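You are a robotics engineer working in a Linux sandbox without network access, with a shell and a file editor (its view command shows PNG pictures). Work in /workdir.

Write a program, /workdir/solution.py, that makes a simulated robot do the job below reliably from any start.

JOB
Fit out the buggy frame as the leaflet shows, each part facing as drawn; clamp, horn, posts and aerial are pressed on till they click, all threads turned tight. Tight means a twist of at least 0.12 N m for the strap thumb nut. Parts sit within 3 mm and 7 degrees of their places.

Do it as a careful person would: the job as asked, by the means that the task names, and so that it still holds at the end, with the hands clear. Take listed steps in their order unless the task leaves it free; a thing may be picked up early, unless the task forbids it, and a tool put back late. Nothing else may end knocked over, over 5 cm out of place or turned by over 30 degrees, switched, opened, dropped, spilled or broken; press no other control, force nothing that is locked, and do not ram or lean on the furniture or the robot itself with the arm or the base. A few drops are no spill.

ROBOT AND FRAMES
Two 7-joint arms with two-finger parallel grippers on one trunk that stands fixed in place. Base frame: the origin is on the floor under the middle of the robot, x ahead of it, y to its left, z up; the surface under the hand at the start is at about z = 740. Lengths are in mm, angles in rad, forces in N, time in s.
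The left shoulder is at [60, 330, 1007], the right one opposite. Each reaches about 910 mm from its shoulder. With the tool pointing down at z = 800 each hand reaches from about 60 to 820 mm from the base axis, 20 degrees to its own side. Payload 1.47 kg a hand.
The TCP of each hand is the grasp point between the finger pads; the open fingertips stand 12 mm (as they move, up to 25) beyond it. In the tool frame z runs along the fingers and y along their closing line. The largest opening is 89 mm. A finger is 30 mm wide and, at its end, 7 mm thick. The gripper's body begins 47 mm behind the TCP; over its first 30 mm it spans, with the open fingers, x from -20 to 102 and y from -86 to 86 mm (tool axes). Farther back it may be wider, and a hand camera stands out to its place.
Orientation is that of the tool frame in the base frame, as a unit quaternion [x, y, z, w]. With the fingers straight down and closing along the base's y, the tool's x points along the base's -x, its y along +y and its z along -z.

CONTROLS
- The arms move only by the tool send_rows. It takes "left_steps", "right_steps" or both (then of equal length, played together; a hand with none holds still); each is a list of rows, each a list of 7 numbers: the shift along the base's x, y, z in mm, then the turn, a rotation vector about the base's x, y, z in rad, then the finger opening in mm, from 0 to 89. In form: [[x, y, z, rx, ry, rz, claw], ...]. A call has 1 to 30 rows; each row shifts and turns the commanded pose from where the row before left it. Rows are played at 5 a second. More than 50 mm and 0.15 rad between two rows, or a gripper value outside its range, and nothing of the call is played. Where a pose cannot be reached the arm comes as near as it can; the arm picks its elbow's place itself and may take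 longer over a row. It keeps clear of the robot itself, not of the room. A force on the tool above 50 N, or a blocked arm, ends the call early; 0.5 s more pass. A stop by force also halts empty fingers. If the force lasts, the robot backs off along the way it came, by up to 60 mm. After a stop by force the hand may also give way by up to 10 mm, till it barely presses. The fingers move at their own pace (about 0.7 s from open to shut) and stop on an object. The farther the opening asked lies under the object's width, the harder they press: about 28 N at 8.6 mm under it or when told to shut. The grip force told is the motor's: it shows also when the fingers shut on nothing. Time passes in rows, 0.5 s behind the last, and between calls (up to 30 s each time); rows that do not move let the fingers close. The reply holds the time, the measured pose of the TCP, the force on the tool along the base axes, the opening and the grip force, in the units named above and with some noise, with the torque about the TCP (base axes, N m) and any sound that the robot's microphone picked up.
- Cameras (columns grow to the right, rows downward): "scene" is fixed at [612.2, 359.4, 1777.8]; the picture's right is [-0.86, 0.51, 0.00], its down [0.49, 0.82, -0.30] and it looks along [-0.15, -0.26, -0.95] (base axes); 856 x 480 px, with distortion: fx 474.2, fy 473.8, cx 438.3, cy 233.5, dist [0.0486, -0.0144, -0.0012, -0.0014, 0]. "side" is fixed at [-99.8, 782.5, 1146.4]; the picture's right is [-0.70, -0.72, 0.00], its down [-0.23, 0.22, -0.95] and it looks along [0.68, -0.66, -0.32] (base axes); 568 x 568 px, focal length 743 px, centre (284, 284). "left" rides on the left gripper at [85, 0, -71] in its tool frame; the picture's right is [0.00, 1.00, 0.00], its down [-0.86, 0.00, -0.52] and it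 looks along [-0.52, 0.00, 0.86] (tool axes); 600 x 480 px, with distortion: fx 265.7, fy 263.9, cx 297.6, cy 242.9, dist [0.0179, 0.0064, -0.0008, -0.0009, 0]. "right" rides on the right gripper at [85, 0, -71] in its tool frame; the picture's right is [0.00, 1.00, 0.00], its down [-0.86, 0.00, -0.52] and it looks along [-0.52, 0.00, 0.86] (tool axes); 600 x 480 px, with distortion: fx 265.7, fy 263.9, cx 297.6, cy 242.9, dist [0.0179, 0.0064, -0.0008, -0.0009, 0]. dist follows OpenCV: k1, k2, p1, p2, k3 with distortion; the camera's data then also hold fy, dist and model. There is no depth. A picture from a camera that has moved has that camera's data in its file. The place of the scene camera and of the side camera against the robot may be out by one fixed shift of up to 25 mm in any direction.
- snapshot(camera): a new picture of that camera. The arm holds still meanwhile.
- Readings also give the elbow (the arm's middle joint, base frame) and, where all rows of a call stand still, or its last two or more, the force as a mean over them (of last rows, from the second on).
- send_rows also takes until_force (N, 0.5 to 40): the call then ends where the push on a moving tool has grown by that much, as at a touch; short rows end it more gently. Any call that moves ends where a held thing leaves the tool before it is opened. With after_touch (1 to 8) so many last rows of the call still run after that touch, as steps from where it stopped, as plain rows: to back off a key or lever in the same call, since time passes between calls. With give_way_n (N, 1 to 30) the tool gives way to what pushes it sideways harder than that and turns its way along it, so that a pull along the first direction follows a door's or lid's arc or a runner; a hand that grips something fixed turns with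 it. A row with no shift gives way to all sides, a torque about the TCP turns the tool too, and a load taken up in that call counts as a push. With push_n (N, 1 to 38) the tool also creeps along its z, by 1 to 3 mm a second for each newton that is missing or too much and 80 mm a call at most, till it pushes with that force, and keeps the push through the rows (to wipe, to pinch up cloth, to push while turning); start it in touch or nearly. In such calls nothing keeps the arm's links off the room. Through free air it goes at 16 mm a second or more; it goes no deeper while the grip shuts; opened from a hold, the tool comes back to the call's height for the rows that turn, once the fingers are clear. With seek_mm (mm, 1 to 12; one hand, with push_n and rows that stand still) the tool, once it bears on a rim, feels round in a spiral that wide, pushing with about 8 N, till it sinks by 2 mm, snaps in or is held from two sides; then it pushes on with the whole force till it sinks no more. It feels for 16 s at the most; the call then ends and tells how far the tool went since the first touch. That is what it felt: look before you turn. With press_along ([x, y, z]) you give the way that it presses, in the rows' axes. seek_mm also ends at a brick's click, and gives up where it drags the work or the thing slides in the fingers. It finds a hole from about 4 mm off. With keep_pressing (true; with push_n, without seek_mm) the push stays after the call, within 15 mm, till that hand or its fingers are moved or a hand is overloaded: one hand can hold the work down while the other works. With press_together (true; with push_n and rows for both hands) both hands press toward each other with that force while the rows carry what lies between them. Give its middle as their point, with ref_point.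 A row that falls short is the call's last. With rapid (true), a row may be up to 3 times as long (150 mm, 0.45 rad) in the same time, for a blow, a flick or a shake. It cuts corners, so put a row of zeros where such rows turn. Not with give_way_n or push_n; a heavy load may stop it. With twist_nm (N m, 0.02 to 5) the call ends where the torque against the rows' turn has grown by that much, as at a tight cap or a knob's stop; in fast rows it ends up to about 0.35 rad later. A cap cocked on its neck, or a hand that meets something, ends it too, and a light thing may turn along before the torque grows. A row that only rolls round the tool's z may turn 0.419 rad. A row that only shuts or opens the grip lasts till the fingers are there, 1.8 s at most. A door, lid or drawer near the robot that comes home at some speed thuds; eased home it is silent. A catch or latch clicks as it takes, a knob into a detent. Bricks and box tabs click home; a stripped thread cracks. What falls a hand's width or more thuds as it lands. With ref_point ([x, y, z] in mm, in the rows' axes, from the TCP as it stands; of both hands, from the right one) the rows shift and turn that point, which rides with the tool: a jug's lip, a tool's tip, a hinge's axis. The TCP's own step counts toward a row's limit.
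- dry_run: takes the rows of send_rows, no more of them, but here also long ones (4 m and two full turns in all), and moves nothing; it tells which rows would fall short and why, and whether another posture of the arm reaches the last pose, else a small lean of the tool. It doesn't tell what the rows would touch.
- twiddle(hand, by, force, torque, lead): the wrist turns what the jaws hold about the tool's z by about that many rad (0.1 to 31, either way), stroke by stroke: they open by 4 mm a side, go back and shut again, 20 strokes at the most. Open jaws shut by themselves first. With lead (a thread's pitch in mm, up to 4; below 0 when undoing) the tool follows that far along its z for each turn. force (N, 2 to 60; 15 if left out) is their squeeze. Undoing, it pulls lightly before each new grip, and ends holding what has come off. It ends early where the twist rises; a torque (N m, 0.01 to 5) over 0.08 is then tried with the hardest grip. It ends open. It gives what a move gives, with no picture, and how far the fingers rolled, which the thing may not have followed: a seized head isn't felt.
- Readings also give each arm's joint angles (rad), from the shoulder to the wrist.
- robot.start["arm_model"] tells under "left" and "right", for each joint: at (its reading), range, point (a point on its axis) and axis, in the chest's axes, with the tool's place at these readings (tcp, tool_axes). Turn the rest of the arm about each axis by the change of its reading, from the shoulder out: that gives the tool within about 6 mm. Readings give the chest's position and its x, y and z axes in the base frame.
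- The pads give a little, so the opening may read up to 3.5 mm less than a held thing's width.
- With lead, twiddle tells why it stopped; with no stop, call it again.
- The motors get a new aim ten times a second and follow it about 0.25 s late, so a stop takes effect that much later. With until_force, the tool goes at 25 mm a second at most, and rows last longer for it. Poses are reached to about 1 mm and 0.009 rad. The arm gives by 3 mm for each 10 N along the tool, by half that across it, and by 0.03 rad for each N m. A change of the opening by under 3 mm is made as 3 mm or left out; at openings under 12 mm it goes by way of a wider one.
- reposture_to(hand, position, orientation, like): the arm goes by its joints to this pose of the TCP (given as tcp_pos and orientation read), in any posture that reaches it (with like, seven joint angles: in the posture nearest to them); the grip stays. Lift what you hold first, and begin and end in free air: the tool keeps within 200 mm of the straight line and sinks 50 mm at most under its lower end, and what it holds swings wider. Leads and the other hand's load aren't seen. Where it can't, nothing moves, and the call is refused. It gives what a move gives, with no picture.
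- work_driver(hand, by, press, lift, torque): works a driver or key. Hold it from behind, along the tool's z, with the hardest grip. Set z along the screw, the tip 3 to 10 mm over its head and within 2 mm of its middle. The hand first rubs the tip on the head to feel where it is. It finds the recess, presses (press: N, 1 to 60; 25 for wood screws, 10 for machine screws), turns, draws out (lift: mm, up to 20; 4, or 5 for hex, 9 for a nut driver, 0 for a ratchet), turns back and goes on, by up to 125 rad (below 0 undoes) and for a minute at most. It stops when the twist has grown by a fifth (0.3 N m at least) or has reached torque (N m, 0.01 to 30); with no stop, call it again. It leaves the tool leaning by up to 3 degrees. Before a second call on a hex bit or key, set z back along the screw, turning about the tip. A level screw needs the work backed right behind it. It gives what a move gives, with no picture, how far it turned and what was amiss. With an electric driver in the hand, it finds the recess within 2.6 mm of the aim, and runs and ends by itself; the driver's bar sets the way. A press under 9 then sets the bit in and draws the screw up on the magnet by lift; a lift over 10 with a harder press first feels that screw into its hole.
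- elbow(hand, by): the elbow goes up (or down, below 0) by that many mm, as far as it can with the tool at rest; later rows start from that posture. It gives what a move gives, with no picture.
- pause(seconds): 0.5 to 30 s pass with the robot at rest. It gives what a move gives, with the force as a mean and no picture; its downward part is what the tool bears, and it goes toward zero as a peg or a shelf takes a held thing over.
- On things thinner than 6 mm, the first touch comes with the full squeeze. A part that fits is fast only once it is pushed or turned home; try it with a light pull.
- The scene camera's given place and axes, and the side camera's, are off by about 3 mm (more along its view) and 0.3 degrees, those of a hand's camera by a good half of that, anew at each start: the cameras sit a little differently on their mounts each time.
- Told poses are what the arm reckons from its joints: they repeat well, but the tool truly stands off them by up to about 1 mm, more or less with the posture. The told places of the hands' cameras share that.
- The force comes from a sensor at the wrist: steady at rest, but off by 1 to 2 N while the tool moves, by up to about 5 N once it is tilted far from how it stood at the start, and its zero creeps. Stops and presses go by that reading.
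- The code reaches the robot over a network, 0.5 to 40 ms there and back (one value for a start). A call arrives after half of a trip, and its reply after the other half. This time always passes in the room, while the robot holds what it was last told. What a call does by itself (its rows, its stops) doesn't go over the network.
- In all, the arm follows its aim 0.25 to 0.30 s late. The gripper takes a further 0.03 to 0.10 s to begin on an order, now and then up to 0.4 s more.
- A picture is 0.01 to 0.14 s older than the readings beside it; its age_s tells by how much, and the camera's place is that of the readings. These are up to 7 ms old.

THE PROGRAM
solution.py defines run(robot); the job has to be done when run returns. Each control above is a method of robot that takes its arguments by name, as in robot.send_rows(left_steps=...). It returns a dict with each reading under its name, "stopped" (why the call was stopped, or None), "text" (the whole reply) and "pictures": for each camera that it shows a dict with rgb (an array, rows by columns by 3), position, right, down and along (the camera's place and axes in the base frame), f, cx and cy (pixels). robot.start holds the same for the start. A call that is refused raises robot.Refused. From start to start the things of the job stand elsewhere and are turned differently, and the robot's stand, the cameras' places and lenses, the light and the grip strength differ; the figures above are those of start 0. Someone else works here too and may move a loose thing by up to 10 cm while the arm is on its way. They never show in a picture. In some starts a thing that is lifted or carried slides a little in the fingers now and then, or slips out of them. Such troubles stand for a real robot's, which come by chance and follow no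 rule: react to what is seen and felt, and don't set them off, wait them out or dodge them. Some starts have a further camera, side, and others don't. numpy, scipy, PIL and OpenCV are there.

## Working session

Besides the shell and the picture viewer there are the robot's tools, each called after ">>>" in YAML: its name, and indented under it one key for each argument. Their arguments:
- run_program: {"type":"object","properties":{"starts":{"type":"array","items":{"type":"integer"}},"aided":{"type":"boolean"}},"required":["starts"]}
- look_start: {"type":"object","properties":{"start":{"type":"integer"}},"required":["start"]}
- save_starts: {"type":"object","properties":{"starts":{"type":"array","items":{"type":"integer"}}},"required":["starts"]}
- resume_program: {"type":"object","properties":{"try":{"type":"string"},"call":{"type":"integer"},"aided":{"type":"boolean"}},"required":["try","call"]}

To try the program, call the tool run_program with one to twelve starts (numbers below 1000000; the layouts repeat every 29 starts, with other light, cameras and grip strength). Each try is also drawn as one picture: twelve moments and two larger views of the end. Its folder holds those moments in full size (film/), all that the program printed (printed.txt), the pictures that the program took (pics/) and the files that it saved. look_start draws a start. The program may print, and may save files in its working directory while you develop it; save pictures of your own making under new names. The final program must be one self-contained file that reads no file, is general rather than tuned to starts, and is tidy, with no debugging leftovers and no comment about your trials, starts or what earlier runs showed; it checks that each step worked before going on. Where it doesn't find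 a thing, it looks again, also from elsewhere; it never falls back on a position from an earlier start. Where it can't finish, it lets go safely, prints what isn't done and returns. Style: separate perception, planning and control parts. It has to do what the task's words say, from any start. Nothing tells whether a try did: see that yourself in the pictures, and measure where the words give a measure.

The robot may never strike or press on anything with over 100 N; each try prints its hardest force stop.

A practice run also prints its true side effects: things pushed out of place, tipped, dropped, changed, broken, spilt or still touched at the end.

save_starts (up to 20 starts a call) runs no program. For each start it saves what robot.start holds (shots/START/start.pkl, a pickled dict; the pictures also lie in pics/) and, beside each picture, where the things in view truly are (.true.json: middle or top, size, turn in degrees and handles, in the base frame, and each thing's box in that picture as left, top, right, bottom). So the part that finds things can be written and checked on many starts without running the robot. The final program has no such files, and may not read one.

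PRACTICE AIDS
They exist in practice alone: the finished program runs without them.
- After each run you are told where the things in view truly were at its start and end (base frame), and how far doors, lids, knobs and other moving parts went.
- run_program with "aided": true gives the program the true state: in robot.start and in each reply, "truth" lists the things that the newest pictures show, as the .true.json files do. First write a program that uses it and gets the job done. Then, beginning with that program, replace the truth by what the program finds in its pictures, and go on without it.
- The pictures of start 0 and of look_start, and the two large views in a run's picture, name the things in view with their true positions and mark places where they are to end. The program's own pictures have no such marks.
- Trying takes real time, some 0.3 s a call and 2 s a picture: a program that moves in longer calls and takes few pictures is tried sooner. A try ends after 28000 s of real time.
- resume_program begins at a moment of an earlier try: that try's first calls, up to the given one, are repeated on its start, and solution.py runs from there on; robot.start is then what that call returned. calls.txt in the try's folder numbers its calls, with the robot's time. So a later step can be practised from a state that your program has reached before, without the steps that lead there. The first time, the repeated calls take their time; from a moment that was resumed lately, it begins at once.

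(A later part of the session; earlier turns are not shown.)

```bash
cd /workdir; ls dev dev/src; wc -l dev/src/*; cat dev/src/d_search.py
```

```text
dev:
__pycache__
ba.py
both.sh
build.sh
dims.py
ed.py
ends.py
ex.py
exp1.py
f_control_old.txt
final_v1.py
final_v2.py
final_v3.py
final_v4.py
geo.py
hook.py
joint.py
last_dev_build.py
leaf.py
lg.sh
lib.py
m.py
mont.py
offl.py
ortho.py
par.py
res060.py
show.py
src
src_before_v2
src_before_v3
src_before_v4
src_before_v5
strip.py
sum.sh
t1.py
t2.py
t227.py
t227b.py
t227c.py
t3.py
t_199.py
t_211.py
t_217.py
t_217b.py
t_217c.py
t_217d.py
t_237.py
t_237s.py
t_239.py
t_243.py
t_244.py
t_249.py
t_252.py
t_all.py
t_axle.py
t_cal.py
t_cal2.py
t_col.py
t_col2.py
t_conf.py
t_cr.py
t_drift.py
t_finger.py
t_flip.py
t_flip2.py
t_frame.py
t_hand.py
t_held.py
t_horn.py
t_hull.py
t_leaf.py
t_look.py
t_loose.py
t_loose2.py
t_loose3.py
t_map.py
t_motor.py
t_ortho.py
t_over.py
t_pack.py
t_plan.py
t_refit.py
t_rests.py
t_rests2.py
t_round.py
t_slides.py
t_state.py
t_stay.py
t_stay2.py
t_stock.py
t_tip.py
t_tip2.py
t_wb.py
t_wb2.py
t_why.py
t_z.py
x_drop.py
x_dry.py
x_late.py
x_late2.py
x_live.py
x_press.py
x_short.py
x_slip.py
x_undo.py

dev/src:
a_geometry.py
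b_models.py
c_vision.py
d_search.py
e_planning.py
f_control.py
   217 dev/src/a_geometry.py
   286 dev/src/b_models.py
   278 dev/src/c_vision.py
   508 dev/src/d_search.py
   527 dev/src/e_planning.py
   763 dev/src/f_control.py
  2579 total
@dataclass(eq=False)
class Thing:
    name: str
    place: np.ndarray = None
    score: float = 0.0
    seated: bool = False

    @property
    def kind(self):
        return KINDS[self.name]

    @property
    def body(self):
        return self.kind.shape, self.place

    @property
    def middle(self):
        return carry(self.place, self.kind.shape.middle)

    @property
    def down(self):
        """Of the directions that may point down as it rests, the one that comes nearest to that."""
        return min(np.vstack(self.kind.downs), key=lambda down: down @ self.place[2, :3])

    @property
    def fallen(self):
        """Whether it lies otherwise than is to be expected."""
        return (self.kind.downs[:self.kind.usual] @ self.down).max() < 0.99

    def nearest(self, seat):
        """Of the like poses at a seat, the one that it is turned most like."""
        return min(self.kind.variants(seat), key=lambda place: angle_between(place, self.place))

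    def misfit(self, seat):
        """How far it is off a seat: in mm at its middle, and as the angles of its lean and its turn."""
        nearest = self.nearest(seat)
        lean = np.arccos(np.clip(seat[:3, 2] @ self.place[:3, 2], -1, 1))
        twist = abs(yaw_of(inverse(nearest) @ self.place)) * (self.kind.turns != ROUND)
        return np.linalg.norm(self.middle - carry(nearest, self.kind.shape.middle)), lean, twist

    def overturned(self):
        """Its pose if it were turned over about its length, where it lies."""
        kind, shape = self.kind, self.kind.shape
        over = turn(np.pi * np.eye(3)[shape.lengthwise % 2])
        down = max(np.vstack(kind.downs), key=lambda down: down @ over @ self.down)
        over = Rotation.align_vectors([self.down], [over @ down])[0].as_matrix() @ over
        rise = ((shape.corners - shape.middle) @ np.array([self.down, down]).T).max(0) @ (1, -1)
        return self.place @ pose(shape.middle - over @ shape.middle + rise * self.down, over)

    def lookalikes(self):
        """The thing in other poses that are easily mistaken for its own."""
        axes, shape = self.place[:3, :3], self.kind.shape
        places = [turned(self.place, angle * axes @ self.down, self.middle) for angle in (np.pi, np.pi / 2)]
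        if axes[2, 2] < -0.9 or (axes[2, 2] > 0.9 and self.kind.two_faced):
            places.append(self.overturned())
        if shape.radius > 45:
            places += [shifted(self.place, by * axes[:, shape.lengthwise]) for by in (11, -11)]
        return [Thing(self.name, place) for place in places]


def likeness(shape, places, view, span=0.0):
    """Of poses with one middle, slid level by up to span, the one most like the view in colour.

    Gives that likeness, from 0 to 1, and the pose.
    """
    middle = carry(places[0], shape.middle)
    sight, distance = unit(middle - view.eye), np.linalg.norm(middle - view.eye)
    first = unit(np.cross(view.place[:3, 1], sight))
    pitch = max(shape.grain, 0.7 * distance / view.focal[0])
    inner = int(shape.radius / np.sqrt(max(1 - (shape.radius / distance) ** 2, 0.4)) / pitch) + 4
    slide = int(span / pitch)
    ticks = np.arange(-inner - slide, inner + slide + 1) * pitch
    grid = middle + ticks[None, :, None] * first + ticks[:, None, None] * np.cross(sight, first)
    core = grid[slide:len(grid) - slide, slide:len(grid) - slide]
    rays = unit(core - view.eye).reshape(-1, 3)
    seen = view.read(view.open, grid)
    matches = {colour: seen * view.read(view.match(COLOUR_NAMES[colour]), grid) + (1 - seen) * 0.4
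               for colour in set(shape.colours)}
    best = -1.0, places[0]
    for place in places:
        _, colours, bodies = cast([(shape, place)], view.eye, rays)
        colours = np.where(bodies == 0, colours, -1).reshape(core.shape[:2])
        scores, total = 0, 1e-9
        for colour, match in matches.items():
            patch = np.uint8(colours == colour)
            if patch.any():
                ring = cv2.dilate(patch, np.ones((3, 3)), iterations=3) * (colours < 0)
                weight = np.sqrt(patch.sum())
                template = patch / patch.sum() - 0.7 * ring / max(ring.sum(), 1)
                scores += weight * cv2.matchTemplate(match, np.float32(template), cv2.TM_CCORR)
                total += weight
        scores = np.atleast_2d(scores / total)
        row, column = np.unravel_index(scores.argmax(), scores.shape)
        if scores.max() > best[0]:
            ray = grid[inner + row, inner + column] - view.eye
            best = scores.max(), shifted(place, view.eye + ray * (middle[2] - view.eye[2]) / ray[2] - middle)
    return best


def best_views(points, views, most):
    """The views that show the points best: whole, near and from above."""
    merits = []
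    for view in views:
        sight = points.mean(0) - view.eye
        shown = view.read(view.open, points[None]).mean() * (sight @ view.place[:3, 2] > 0)
        merits.append((shown > 0.4) * shown ** 3 * -sight[2] / (sight @ sight))
    return [views[i] for i in np.argsort(merits)[::-1][:most] if merits[i] > 0]


def few_points(shape, place, count=40):
    return carry(place, shape.skin[::len(shape.skin) // count + 1])


LYING = (3, 3, 0.2, 0.002, 0.002, 0.08)
LEANING = (3, 3, 4, 0.2, 0.2, 0.1)


def preference(views, first, second, others):
    """How clearly the views show the first bodies rather than the second ones, from -1 to 1."""
    votes = [np.zeros(1)]
    for view in views:
        mask = view.covered(first + second, 0) * view.open
        stride = int(np.sqrt(mask.sum() / 3000)) + 1
        mask = mask[::stride, ::stride] > 0
        if mask.any():
            rays, colours = view.rays(stride * np.argwhere(mask)[:, ::-1]), np.zeros((2, *mask.shape), int)
            for image, bodies in zip(colours, (first, second)):
                image[mask] = cast(bodies + others, view.eye, rays)[1]
            differ = cv2.morphologyEx(np.uint8(colours[0] != colours[1]), cv2.MORPH_OPEN, np.ones((2, 2))) > 0
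            matches = np.take_along_axis(np.array([view.match(name)[::stride, ::stride] for name in PALETTE]),
                                         colours, 0)
            votes.append((matches[0] - matches[1])[differ])
    votes = np.hstack(votes)
    return votes.sum() / (np.abs(votes).sum() + 0.03 * len(votes) + 5)


def judged(thing, views, others, freedom, expected=False):
    """The thing fitted to the views together, with a score from 0 to 1 for its outline and colours.

    If it is expected there, like colours round it do not count against it.
    """
    shape = thing.kind.shape
    fit = fit_pose(shape, thing.place, views, freedom, [view.gripper + others for view in views],
                   slack=0.7 * (len(views) > 1))
    colours = np.mean([likeness(shape, [fit.place], view)[0] for view in views])
    if expected and colours < 0.7:
        colours = max(colours, 0.7 * preference(views, [(shape, fit.place)], [], others))
    plain = fit.place[2, 2] < -0.9 and not thing.kind.two_faced  # a plain underside fits almost any face
    odds = 0.85 if plain else 1.0
    return Thing(thing.name, fit.place, odds * np.sqrt(fit.share * max(colours, 0)))


def triangulated(thing, views):
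    """A thing's pose, moved to where the lines of sight to it meet."""
    shape, normal, pull = thing.kind.shape, 0.002 * np.eye(3), np.zeros(3)
    for view in views:
        sight = unit(carry(likeness(shape, [thing.place], view, 25)[1], shape.middle) - view.eye)
        across = np.eye(3) - np.outer(sight, sight)
        normal, pull = normal + across, pull + across @ (view.eye - thing.middle)
    return shifted(thing.place, np.linalg.solve(normal, pull))


def freely_fitted(name, starts, views, others, level):
    """The best fit, at any lean and height over the table, from some poses to start at."""
    best = Thing(name, starts[0])
    for start in starts:
        thing = Thing(name, start)
        for _ in range(2):
            thing = judged(thing, views, others, LEANING, True)
        if thing.score > best.score and carry(thing.place, thing.kind.shape.corners)[:, 2].min() > level - 1.5:
            best = thing
    return best


def leaning(lying, views, others, level):
    """A thing that was fitted as lying flat, or a pose leaning on others that the views show better."""
    shape, tilts = lying.kind.shape, [np.zeros(3)]
    if shape.radius < 30:
        tilts += [angle * turn(Z * way * np.pi / 3) @ X for angle in (0.35, 0.8) for way in range(6)]
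    starts = [turned(start, tilt, carry(start, shape.middle))
              for start in (lying.place, triangulated(lying, views)) for tilt in tilts]
    best = freely_fitted(lying.name, starts, views, others, level)
    return likeliest(best, best.lookalikes(), views, others, LEANING) if best.score > lying.score + 0.04 else lying


def perched(poor, views, others, level):
    """A thing that was fitted poorly, or a pose on top of others near there that the views show clearly."""
    kind, shape, best = poor.kind, poor.kind.shape, Thing(poor.name)
    yaws = np.linspace(0, 2 * np.pi, int(2 * shape.radius / shape.grain) + 1, endpoint=False)
    starts = [likeness(shape, [kind.resting(down, *poor.middle[:2], level + rise, yaw) for yaw in yaws], view, 40)[1]
              for down, rise, view in itertools.product(kind.rests, (16, 34), views[:2])]
    while (better := freely_fitted(poor.name, starts, views, others, level)).score > best.score + 0.02:
        best, stride = better, 0.2 * shape.radius * better.place[:3, shape.lengthwise]
        starts = [shifted(turned(best.place, angle * Z, best.middle), way * stride)
                  for angle, way in itertools.product((-0.22, 0, 0.22), (-1, 0, 1))]
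    if best.score < max(0.62, poor.score + 0.08):
        return poor
    return likeliest(best, best.lookalikes(), views, others, LEANING)


def likeliest(best, rivals, views, others, freedom):
    """A fitted thing, or the one of its rivals that the views clearly show better."""
    for rival in rivals:
        rival = judged(rival, views, others, freedom, True)
        lead, needed = rival.score - best.score, 0.3 * (best.place[2, 2] > -0.9)
        if lead > -0.15 and 3 * lead + preference(views, [rival.body], [best.body], others) > needed:
            best = rival
    return best


def fit_held(thing, view, pads, others):
    """Fits a thing that is held at a point between the pads, and may have slid down or tipped there."""
    line = view.tool[:3, 1]
    down = unit(line * line[2] - Z)
    pivot, choices = carry(inverse(thing.place), pads), []
    for slide, tip in ((0, 0), (4.5, 0), (9, 0), (14, 0), (0, 0.35), (0, -0.35), (0, 0.7), (0, -0.7)):
        if tip and max(choice[1].share for choice in choices) > 0.4:
            break
        start = shifted(turned(thing.place, tip * line, pads), slide * down)
        axes = np.array([np.cross(line, down), line, down]).T if slide else view.tool[:3, :3]
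        freedom = (0.5, 0.6, 1.5, 0.012, 0.02, 0.015) if slide else (1.5, 0.6, 0.15, 0.012, 0.05, 0.015)
        fit = fit_pose(thing.kind.shape, start, [view], freedom, [view.gripper + others], axes, pivot, 10)
        aside = (carry(fit.place, pivot) - carry(start, pivot)) @ axes[:, 0]
        doubt = 0.02 * aside ** 2 + (0.12 + 0.005 * slide if slide else 0.3 * bool(tip))
        choices.append((fit.share - doubt, fit))
    return max(choices, key=lambda choice: choice[0])[1]


class Chart:
    """A grid of square cells over the table."""

    def __init__(self, cell):
        self.cell, self.corner = cell, np.array([120.0, -760.0])
        self.size = int(900 / cell), int(1380 / cell)
        self.centres = self.corner + cell * (np.dstack(np.indices(self.size)) + 0.5)

    def index(self, points):
        cells = ((points[..., :2] - self.corner) / self.cell).astype(int)
        return np.clip(cells[..., 0], 0, self.size[0] - 1), np.clip(cells[..., 1], 0, self.size[1] - 1)

    def at_level(self, level):
        return np.dstack([self.centres, np.broadcast_to(level, self.size)])

    def grown(self, image, by):
        width = 2 * int(round(by / self.cell)) + 1
        return cv2.dilate(image, cv2.getStructuringElement(cv2.MORPH_ELLIPSE, (width, width)))

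    def blurred(self, image, by):
        return cv2.GaussianBlur(image, (0, 0), by / self.cell)

    def heights(self, bodies, level):
        """The height of the highest body over each cell."""
        heights = np.full(self.size, level, np.float32)
        solids = [carry(place, np.vstack([s.bottom, s.top])) for shape, place in bodies for s in shape.solids]
        for corners in sorted(solids, key=lambda corners: corners[:, 2].max()):
            cells = np.rint(16 * ((corners[:, :2] - self.corner) / self.cell - 0.5)).astype(np.int32)
            cv2.fillConvexPoly(heights, cv2.convexHull(cells[:, ::-1].copy()), corners[:, 2].max(), shift=4)
        return heights

    def shrunk(self, image, by):
        return image.max() - self.grown(image.max() - image, by)

    def patches(self, image, area):
        """The connected patches of an image that are larger than area."""
        _, labels, stats, _ = cv2.connectedComponentsWithStats(image, connectivity=4)
        return image * (stats[labels, cv2.CC_STAT_AREA] * self.cell ** 2 > area)

    def around(self, point, radius):
        return np.float32(np.linalg.norm(self.centres - point[:2], axis=-1) < radius)


ROUGH, FINE = Chart(4.0), Chart(1.0)
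CLUTTER = 45  # the height taken for things that are not known


def search(name, rests, views, region, levels, known, most):
    """Things of a kind that the views show in a region of the rough chart, the likeliest first.

    levels holds the height that a thing would rest at over each cell, known the other bodies.
    """
    kind, guesses = KINDS[name], []
    shape = kind.shape
    alike = GREYS if kind.key in GREYS else [kind.key]
    unknown = [view.open * (1 - view.covered(known, 1, alike)) for view in views]
    evidences = {}
    for down in rests:
        lying = kind.resting(down, 0, 0, 0, 0)
        keyed = carry(lying, shape.skin[shape.skin_colours == COLOUR_NAMES.index(kind.key)])
        height = 5 * round(np.median(keyed[:, 2]) / 5)
        if height not in evidences:
            grid = ROUGH.at_level(levels + height)
            evidences[height] = region * (
                sum(view.read(view.match(kind.key) * mask, grid) for view, mask in zip(views, unknown))
                / np.maximum(sum(view.read(view.open, grid) for view in views), 1))
        reach = np.linalg.norm(carry(lying, shape.corners)[:, :2], axis=1).max()
        spread = max(0.8 * np.sqrt(keyed[:, :2].var(0).sum()), 5)
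        bumps = ROUGH.blurred(evidences[height], spread) - ROUGH.blurred(evidences[height], 2 * spread)
        peaks = np.argwhere((bumps == ROUGH.grown(bumps, 8)) & (bumps > max(0.02, 0.15 * bumps.max())))
        period = 2 * np.pi
        if abs(unit(down)[2]) > 0.999:
            period /= kind.turns if kind.turns < ROUND else np.inf
        yaws = np.linspace(0, period, int(period * reach / (3 * shape.grain)) + 1, endpoint=False)
        for cell in sorted(map(tuple, peaks), key=lambda cell: -bumps[cell])[:most]:
            places = [kind.resting(down, *ROUGH.centres[cell], levels[cell], yaw) for yaw in yaws]
            span = 0.4 * reach + np.hypot(*keyed.mean(0)[:2]) + 8
            for view in best_views(few_points(shape, places[0]), views, 2):
                score, place = likeness(shape, places, view, span)
                guesses.append(Thing(name, place, score))
    guesses.sort(key=lambda thing: -thing.score)
    found = []
    for guess in guesses[:6]:
        near = best_views(few_points(shape, guess.place), views, 3)
        if near and guess.score > max(0.25, 0.6 * guesses[0].score):
            fits = sorted((judged(guess, [view], known, LYING) for view in near), key=lambda thing: -thing.score)
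            found.append(Thing(name, fits[0].place, np.mean([thing.score for thing in fits[:2]])))
    return sorted(found, key=lambda thing: -thing.score)


def overlap(a, b):
    """The share of the smaller of two things that lies in or at the other, as seen from above."""
    a, b = sorted((a, b), key=lambda thing: thing.kind.shape.radius)
    hull = cv2.convexHull(np.float32(carry(b.place, b.kind.shape.corners)[:, :2]))
    return np.mean([cv2.pointPolygonTest(hull, (x, y), False) > 0 for x, y, _ in few_points(*a.body)])


class Scene:
    """What is known of the table and of the things on it."""

    def __init__(self, views, level):
        self.level, self.things, self.leaflets = level, [], []
        self.lost = {}    # for each name, the places where such a thing went missing
        self.haunts = []  # the part in work as it lay and as it is to sit: dropped there, it may fall in
        self.unknown = np.full(ROUGH.size, level, np.float32)
        self.bare = self.bare_table(views)
        self.top = cv2.fillConvexPoly(np.zeros_like(self.bare), cv2.convexHull(cv2.findNonZero(self.bare)), 1)

    def bodies(self, *without):
        return [thing.body for thing in self.things if thing not in without]

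    def named(self, *names):
        return [thing for thing in self.things if thing.name in names]

    def forget(self, thing):
        self.things.remove(thing)
        self.lost.setdefault(thing.name, []).append(thing.middle)

    def seat(self, step):
        """Where a step's part has to end; the horn goes where the servo really sits."""
        if step.name == "horn":
            servo = self.named("servo")[0].place
            return pose(carry(servo, SPLINE), self.named("frame")[0].place[:3, :3])
        return self.named("frame")[0].place @ step.seat

    def shown(self, views, images):
        """The cells where images of the views mostly say yes."""
        grid = ROUGH.at_level(self.level)
        seen = sum(view.read(view.open, grid) for view in views)
        return np.uint8(sum(view.read(view.open * image, grid) for view, image in zip(views, images))
                        > 0.4 * np.maximum(seen, 1))

    def bare_table(self, views):
        """The cells where the views show the table, or where known things hide it."""
        bare = self.shown(views, [np.maximum(view.match("table") - view.match("white"),
                                             view.covered(self.bodies() + self.leaflets, 3)) for view in views])
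        return ROUGH.patches(cv2.morphologyEx(bare, cv2.MORPH_OPEN, np.ones((3, 3))), 1e5)

    def spot(self, wanted, views, region, least, usual=True):
        """Those of the wanted things (names, repeated as often as they occur) that the views show."""
        wanted, known = list(wanted), self.bodies()
        bases = self.named("rack", "cradle") if usual else self.things
        levels = ROUGH.heights([thing.body for thing in bases], self.level)
        found = [thing for name in dict.fromkeys(wanted) for thing in search(
            name, KINDS[name].rests[:KINDS[name].usual if usual else None], views, region, levels, known, 8)]
        spotted = []
        for thing in sorted(found, key=lambda thing: -thing.score):
            rivals = spotted + [other for other in self.things if other.kind.key == thing.kind.key]
            if thing.name in wanted and thing.score > least and all(overlap(thing, other) < 0.3 for other in rivals):
                wanted.remove(thing.name)
                spotted.append(thing)
        return spotted

    def add(self, things):
        """Takes things in; they account for what was not known where they lie."""
        self.things += things
        explained = ROUGH.grown(ROUGH.heights([thing.body for thing in things], 0), 20) > 0
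        self.unknown[explained & (self.unknown <= self.level + CLUTTER)] = self.level
        return things

    def find(self, wanted, views, region, least, usual=True):
        """Takes in those of the wanted things that the views show."""
        return self.add(self.spot(wanted, views, region, least, usual))

    def take_stock(self, views):
        """Finds the frame, the stands and then the parts: first where they are usually laid out."""
        for frame in self.find(["frame"], views, self.top, 0.45):
            for name, reach in (("rack", 460), ("cradle", 360)):
                self.find([name], views, self.top * ROUGH.around(frame.middle, reach), 0.45)
        self.find_leaflets(views)
        self.map_table(views)
        racked = ROUGH.heights([thing.body for thing in self.named("rack")], 0) > 0
        self.find([name for name in self.missing() if name in RACKED], views, racked, 0.45)
        for rack, stay in itertools.product(self.named("rack"), self.named(*STAYS)[:1]):
            x, y, _ = carry(inverse(rack.place), stay.middle)
            from_stay = flat_pose(x, y, 0, np.pi * (y < 0)) @ pose((-np.sign(x * y) * SOCKET[0], -SOCKET[1], 0))
            self.things.append(Thing("holders", rack.place @ from_stay))
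        for frame in self.named("frame"):
            near = self.usable * ROUGH.around(frame.middle, 460)
            near *= np.abs(ROUGH.centres[..., 1] - frame.middle[1]) < 380
            for region, least in ((near, 0.6), (self.usable, 0.65), (near, 0.5)):
                self.find(self.missing(), views, region, least)
        self.map_table(views)

    def missing(self):
        names = [step.name for step in STEPS]
        for thing in self.named(*names):
            names.remove(thing.name)
        return names

    def find_leaflets(self, views):
        """Finds the leaflets' stands, each by a straight stretch of the near edge of all that is paper."""
        paper = self.shown(views, [view.match("white") * (1 - view.covered(self.bodies(), 3)) for view in views])
        paper = ROUGH.grown(ROUGH.shrunk(ROUGH.grown(paper * ROUGH.shrunk(self.top, 20), 12), 20), 8)
        paper = ROUGH.patches(paper, 22000)
        columns = np.flatnonzero(paper.any(0))
        front = ROUGH.at_level(self.level)[paper.argmax(0)[columns], columns]
        while len(front):
            lines = []
            for yaw in np.radians(np.arange(-30, 30, 0.5)):
                depth, along, _ = (front @ turn(Z * yaw)).T
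                near = depth[np.maximum(6 - np.abs(depth - depth[:, None]), 0).sum(1).argmax()]
                on = np.flatnonzero(np.abs(depth - near) < 6)
                on = max(np.split(on, np.flatnonzero(np.diff(along[on]) > 60) + 1), key=len)
                lines.append(((6 - np.abs(depth[on] - near)).sum(), yaw, near, on, along[on]))
            _, yaw, near, on, along = max(lines, key=lambda line: line[0])
            if len(on) * ROUGH.cell < 120:
                break
            self.leaflets.append((leaflet_shape(along.min() - 4, along.max() + 4),
                                  pose(self.level * Z, turn(Z * yaw)) @ pose((near - 4) * X)))
            front = np.delete(front, np.s_[on[0]:on[-1] + 1], 0)

    def map_table(self, views):
        """Marks where things may lie, and guesses the height of all that is not known."""
        self.bare = self.bare_table(views)
        self.usable = ROUGH.grown(ROUGH.shrunk(ROUGH.grown(self.bare, 44), 44), 16)
        self.unknown = np.float32(self.level + CLUTTER * (1 - self.bare) * ROUGH.shrunk(self.top, 20))
        for shape, place in self.leaflets:
            depth, along, _ = carry(inverse(place), ROUGH.at_level(self.level)).transpose(2, 0, 1)
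            under = (depth > 0) & (along > shape.lows[0, 1]) & (along < shape.highs[0, 1])
            self.unknown[under] = self.level + np.minimum(10 + LEAFLET_SLOPE * depth[under], LEAFLET_HEIGHT)
            self.usable[under] = 0

    def ground(self, thing):
        """The heights of the table and of the larger things that a thing might lie on."""
        larger = [other for other in self.things if other.kind.shape.radius > thing.kind.shape.radius]
        return ROUGH.heights([other.body for other in larger if thing.fallen or other.name != "holders"], self.level)

    def open_space(self, thing):
        """For each cell, how far the bare table reaches all round it, if a thing is thought away."""
        free = self.bare * ROUGH.shrunk(self.top, 12) * (self.unknown <= self.level)
        free[ROUGH.heights(self.bodies(thing), self.level) > self.level] = 0
        return cv2.distanceTransform(free, cv2.DIST_L2, 5) * ROUGH.cell

    def unsettled(self, thing):
        """Whether a thing is at the edge of another, so that it may lean."""
        ground, skin = self.ground(thing), carry(thing.place, thing.kind.shape.skin)
        cells, heights = ROUGH.index(skin), skin[:, 2]
        return ((heights - ROUGH.grown(ground, 4)[cells]).min() < -2
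                or (heights - ground[cells])[heights < heights.min() + 3].max() > 5)

    def refit(self, thing, views):
        """Brings a thing's pose up to date from close views, its lean too if there are several."""
        others = self.bodies(thing)
        best = judged(thing, views, others, LYING, True)
        rivals = best.lookalikes()
        if best.score < 0.5:
            rivals += search(thing.name, thing.kind.rests, views, ROUGH.around(thing.middle, 30),
                             self.ground(thing), others, 2)[:2]
        best = likeliest(best, rivals, views, others, LYING)
        if len(views) > 1:
            best = leaning(best, views, others, self.level)
            if best.score < 0.6 and (self.ground(thing) * ROUGH.around(thing.middle, 45)).max() > self.level + 10:
                best = perched(best, views, others, self.level)
        if best.score < 0.38 or any(overlap(best, twin) > 0.5 for twin in self.named(thing.name) if twin is not thing):
            return False
        thing.place, thing.score = thing.nearest(best.place), best.score
        return True

    def review(self, view, centre, *without):
        """Follows the loose things round a point that have moved, and forgets those that are gone."""
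        for thing in self.named("rack", "cradle", *(step.name for step in STEPS)):
            if thing.seated or thing in without or np.linalg.norm(thing.middle - centre) > 160:
                continue
            nearer = [other.body for other in self.things
                      if other is not thing and other.middle[2] > thing.middle[2] - 3]
            shown = view.read(view.open * (1 - view.covered(nearer, 0)), few_points(*thing.body)[None]).mean()
            if shown > 0.75 and likeness(thing.kind.shape, [thing.place], view, 8)[0] < 0.2:
                note("    review:", thing.name, "has moved")  # DEV
                self.forget(thing)
                self.find([thing.name], [view], ROUGH.around(thing.middle, 130), 0.55)

    def move_frame(self, place):
        """Moves the frame to a pose, and all that is seated on it."""
        change = place @ inverse(self.named("frame")[0].place)
        for thing in self.things:
            if thing.seated or thing.name == "frame":
                thing.place = change @ thing.place
```

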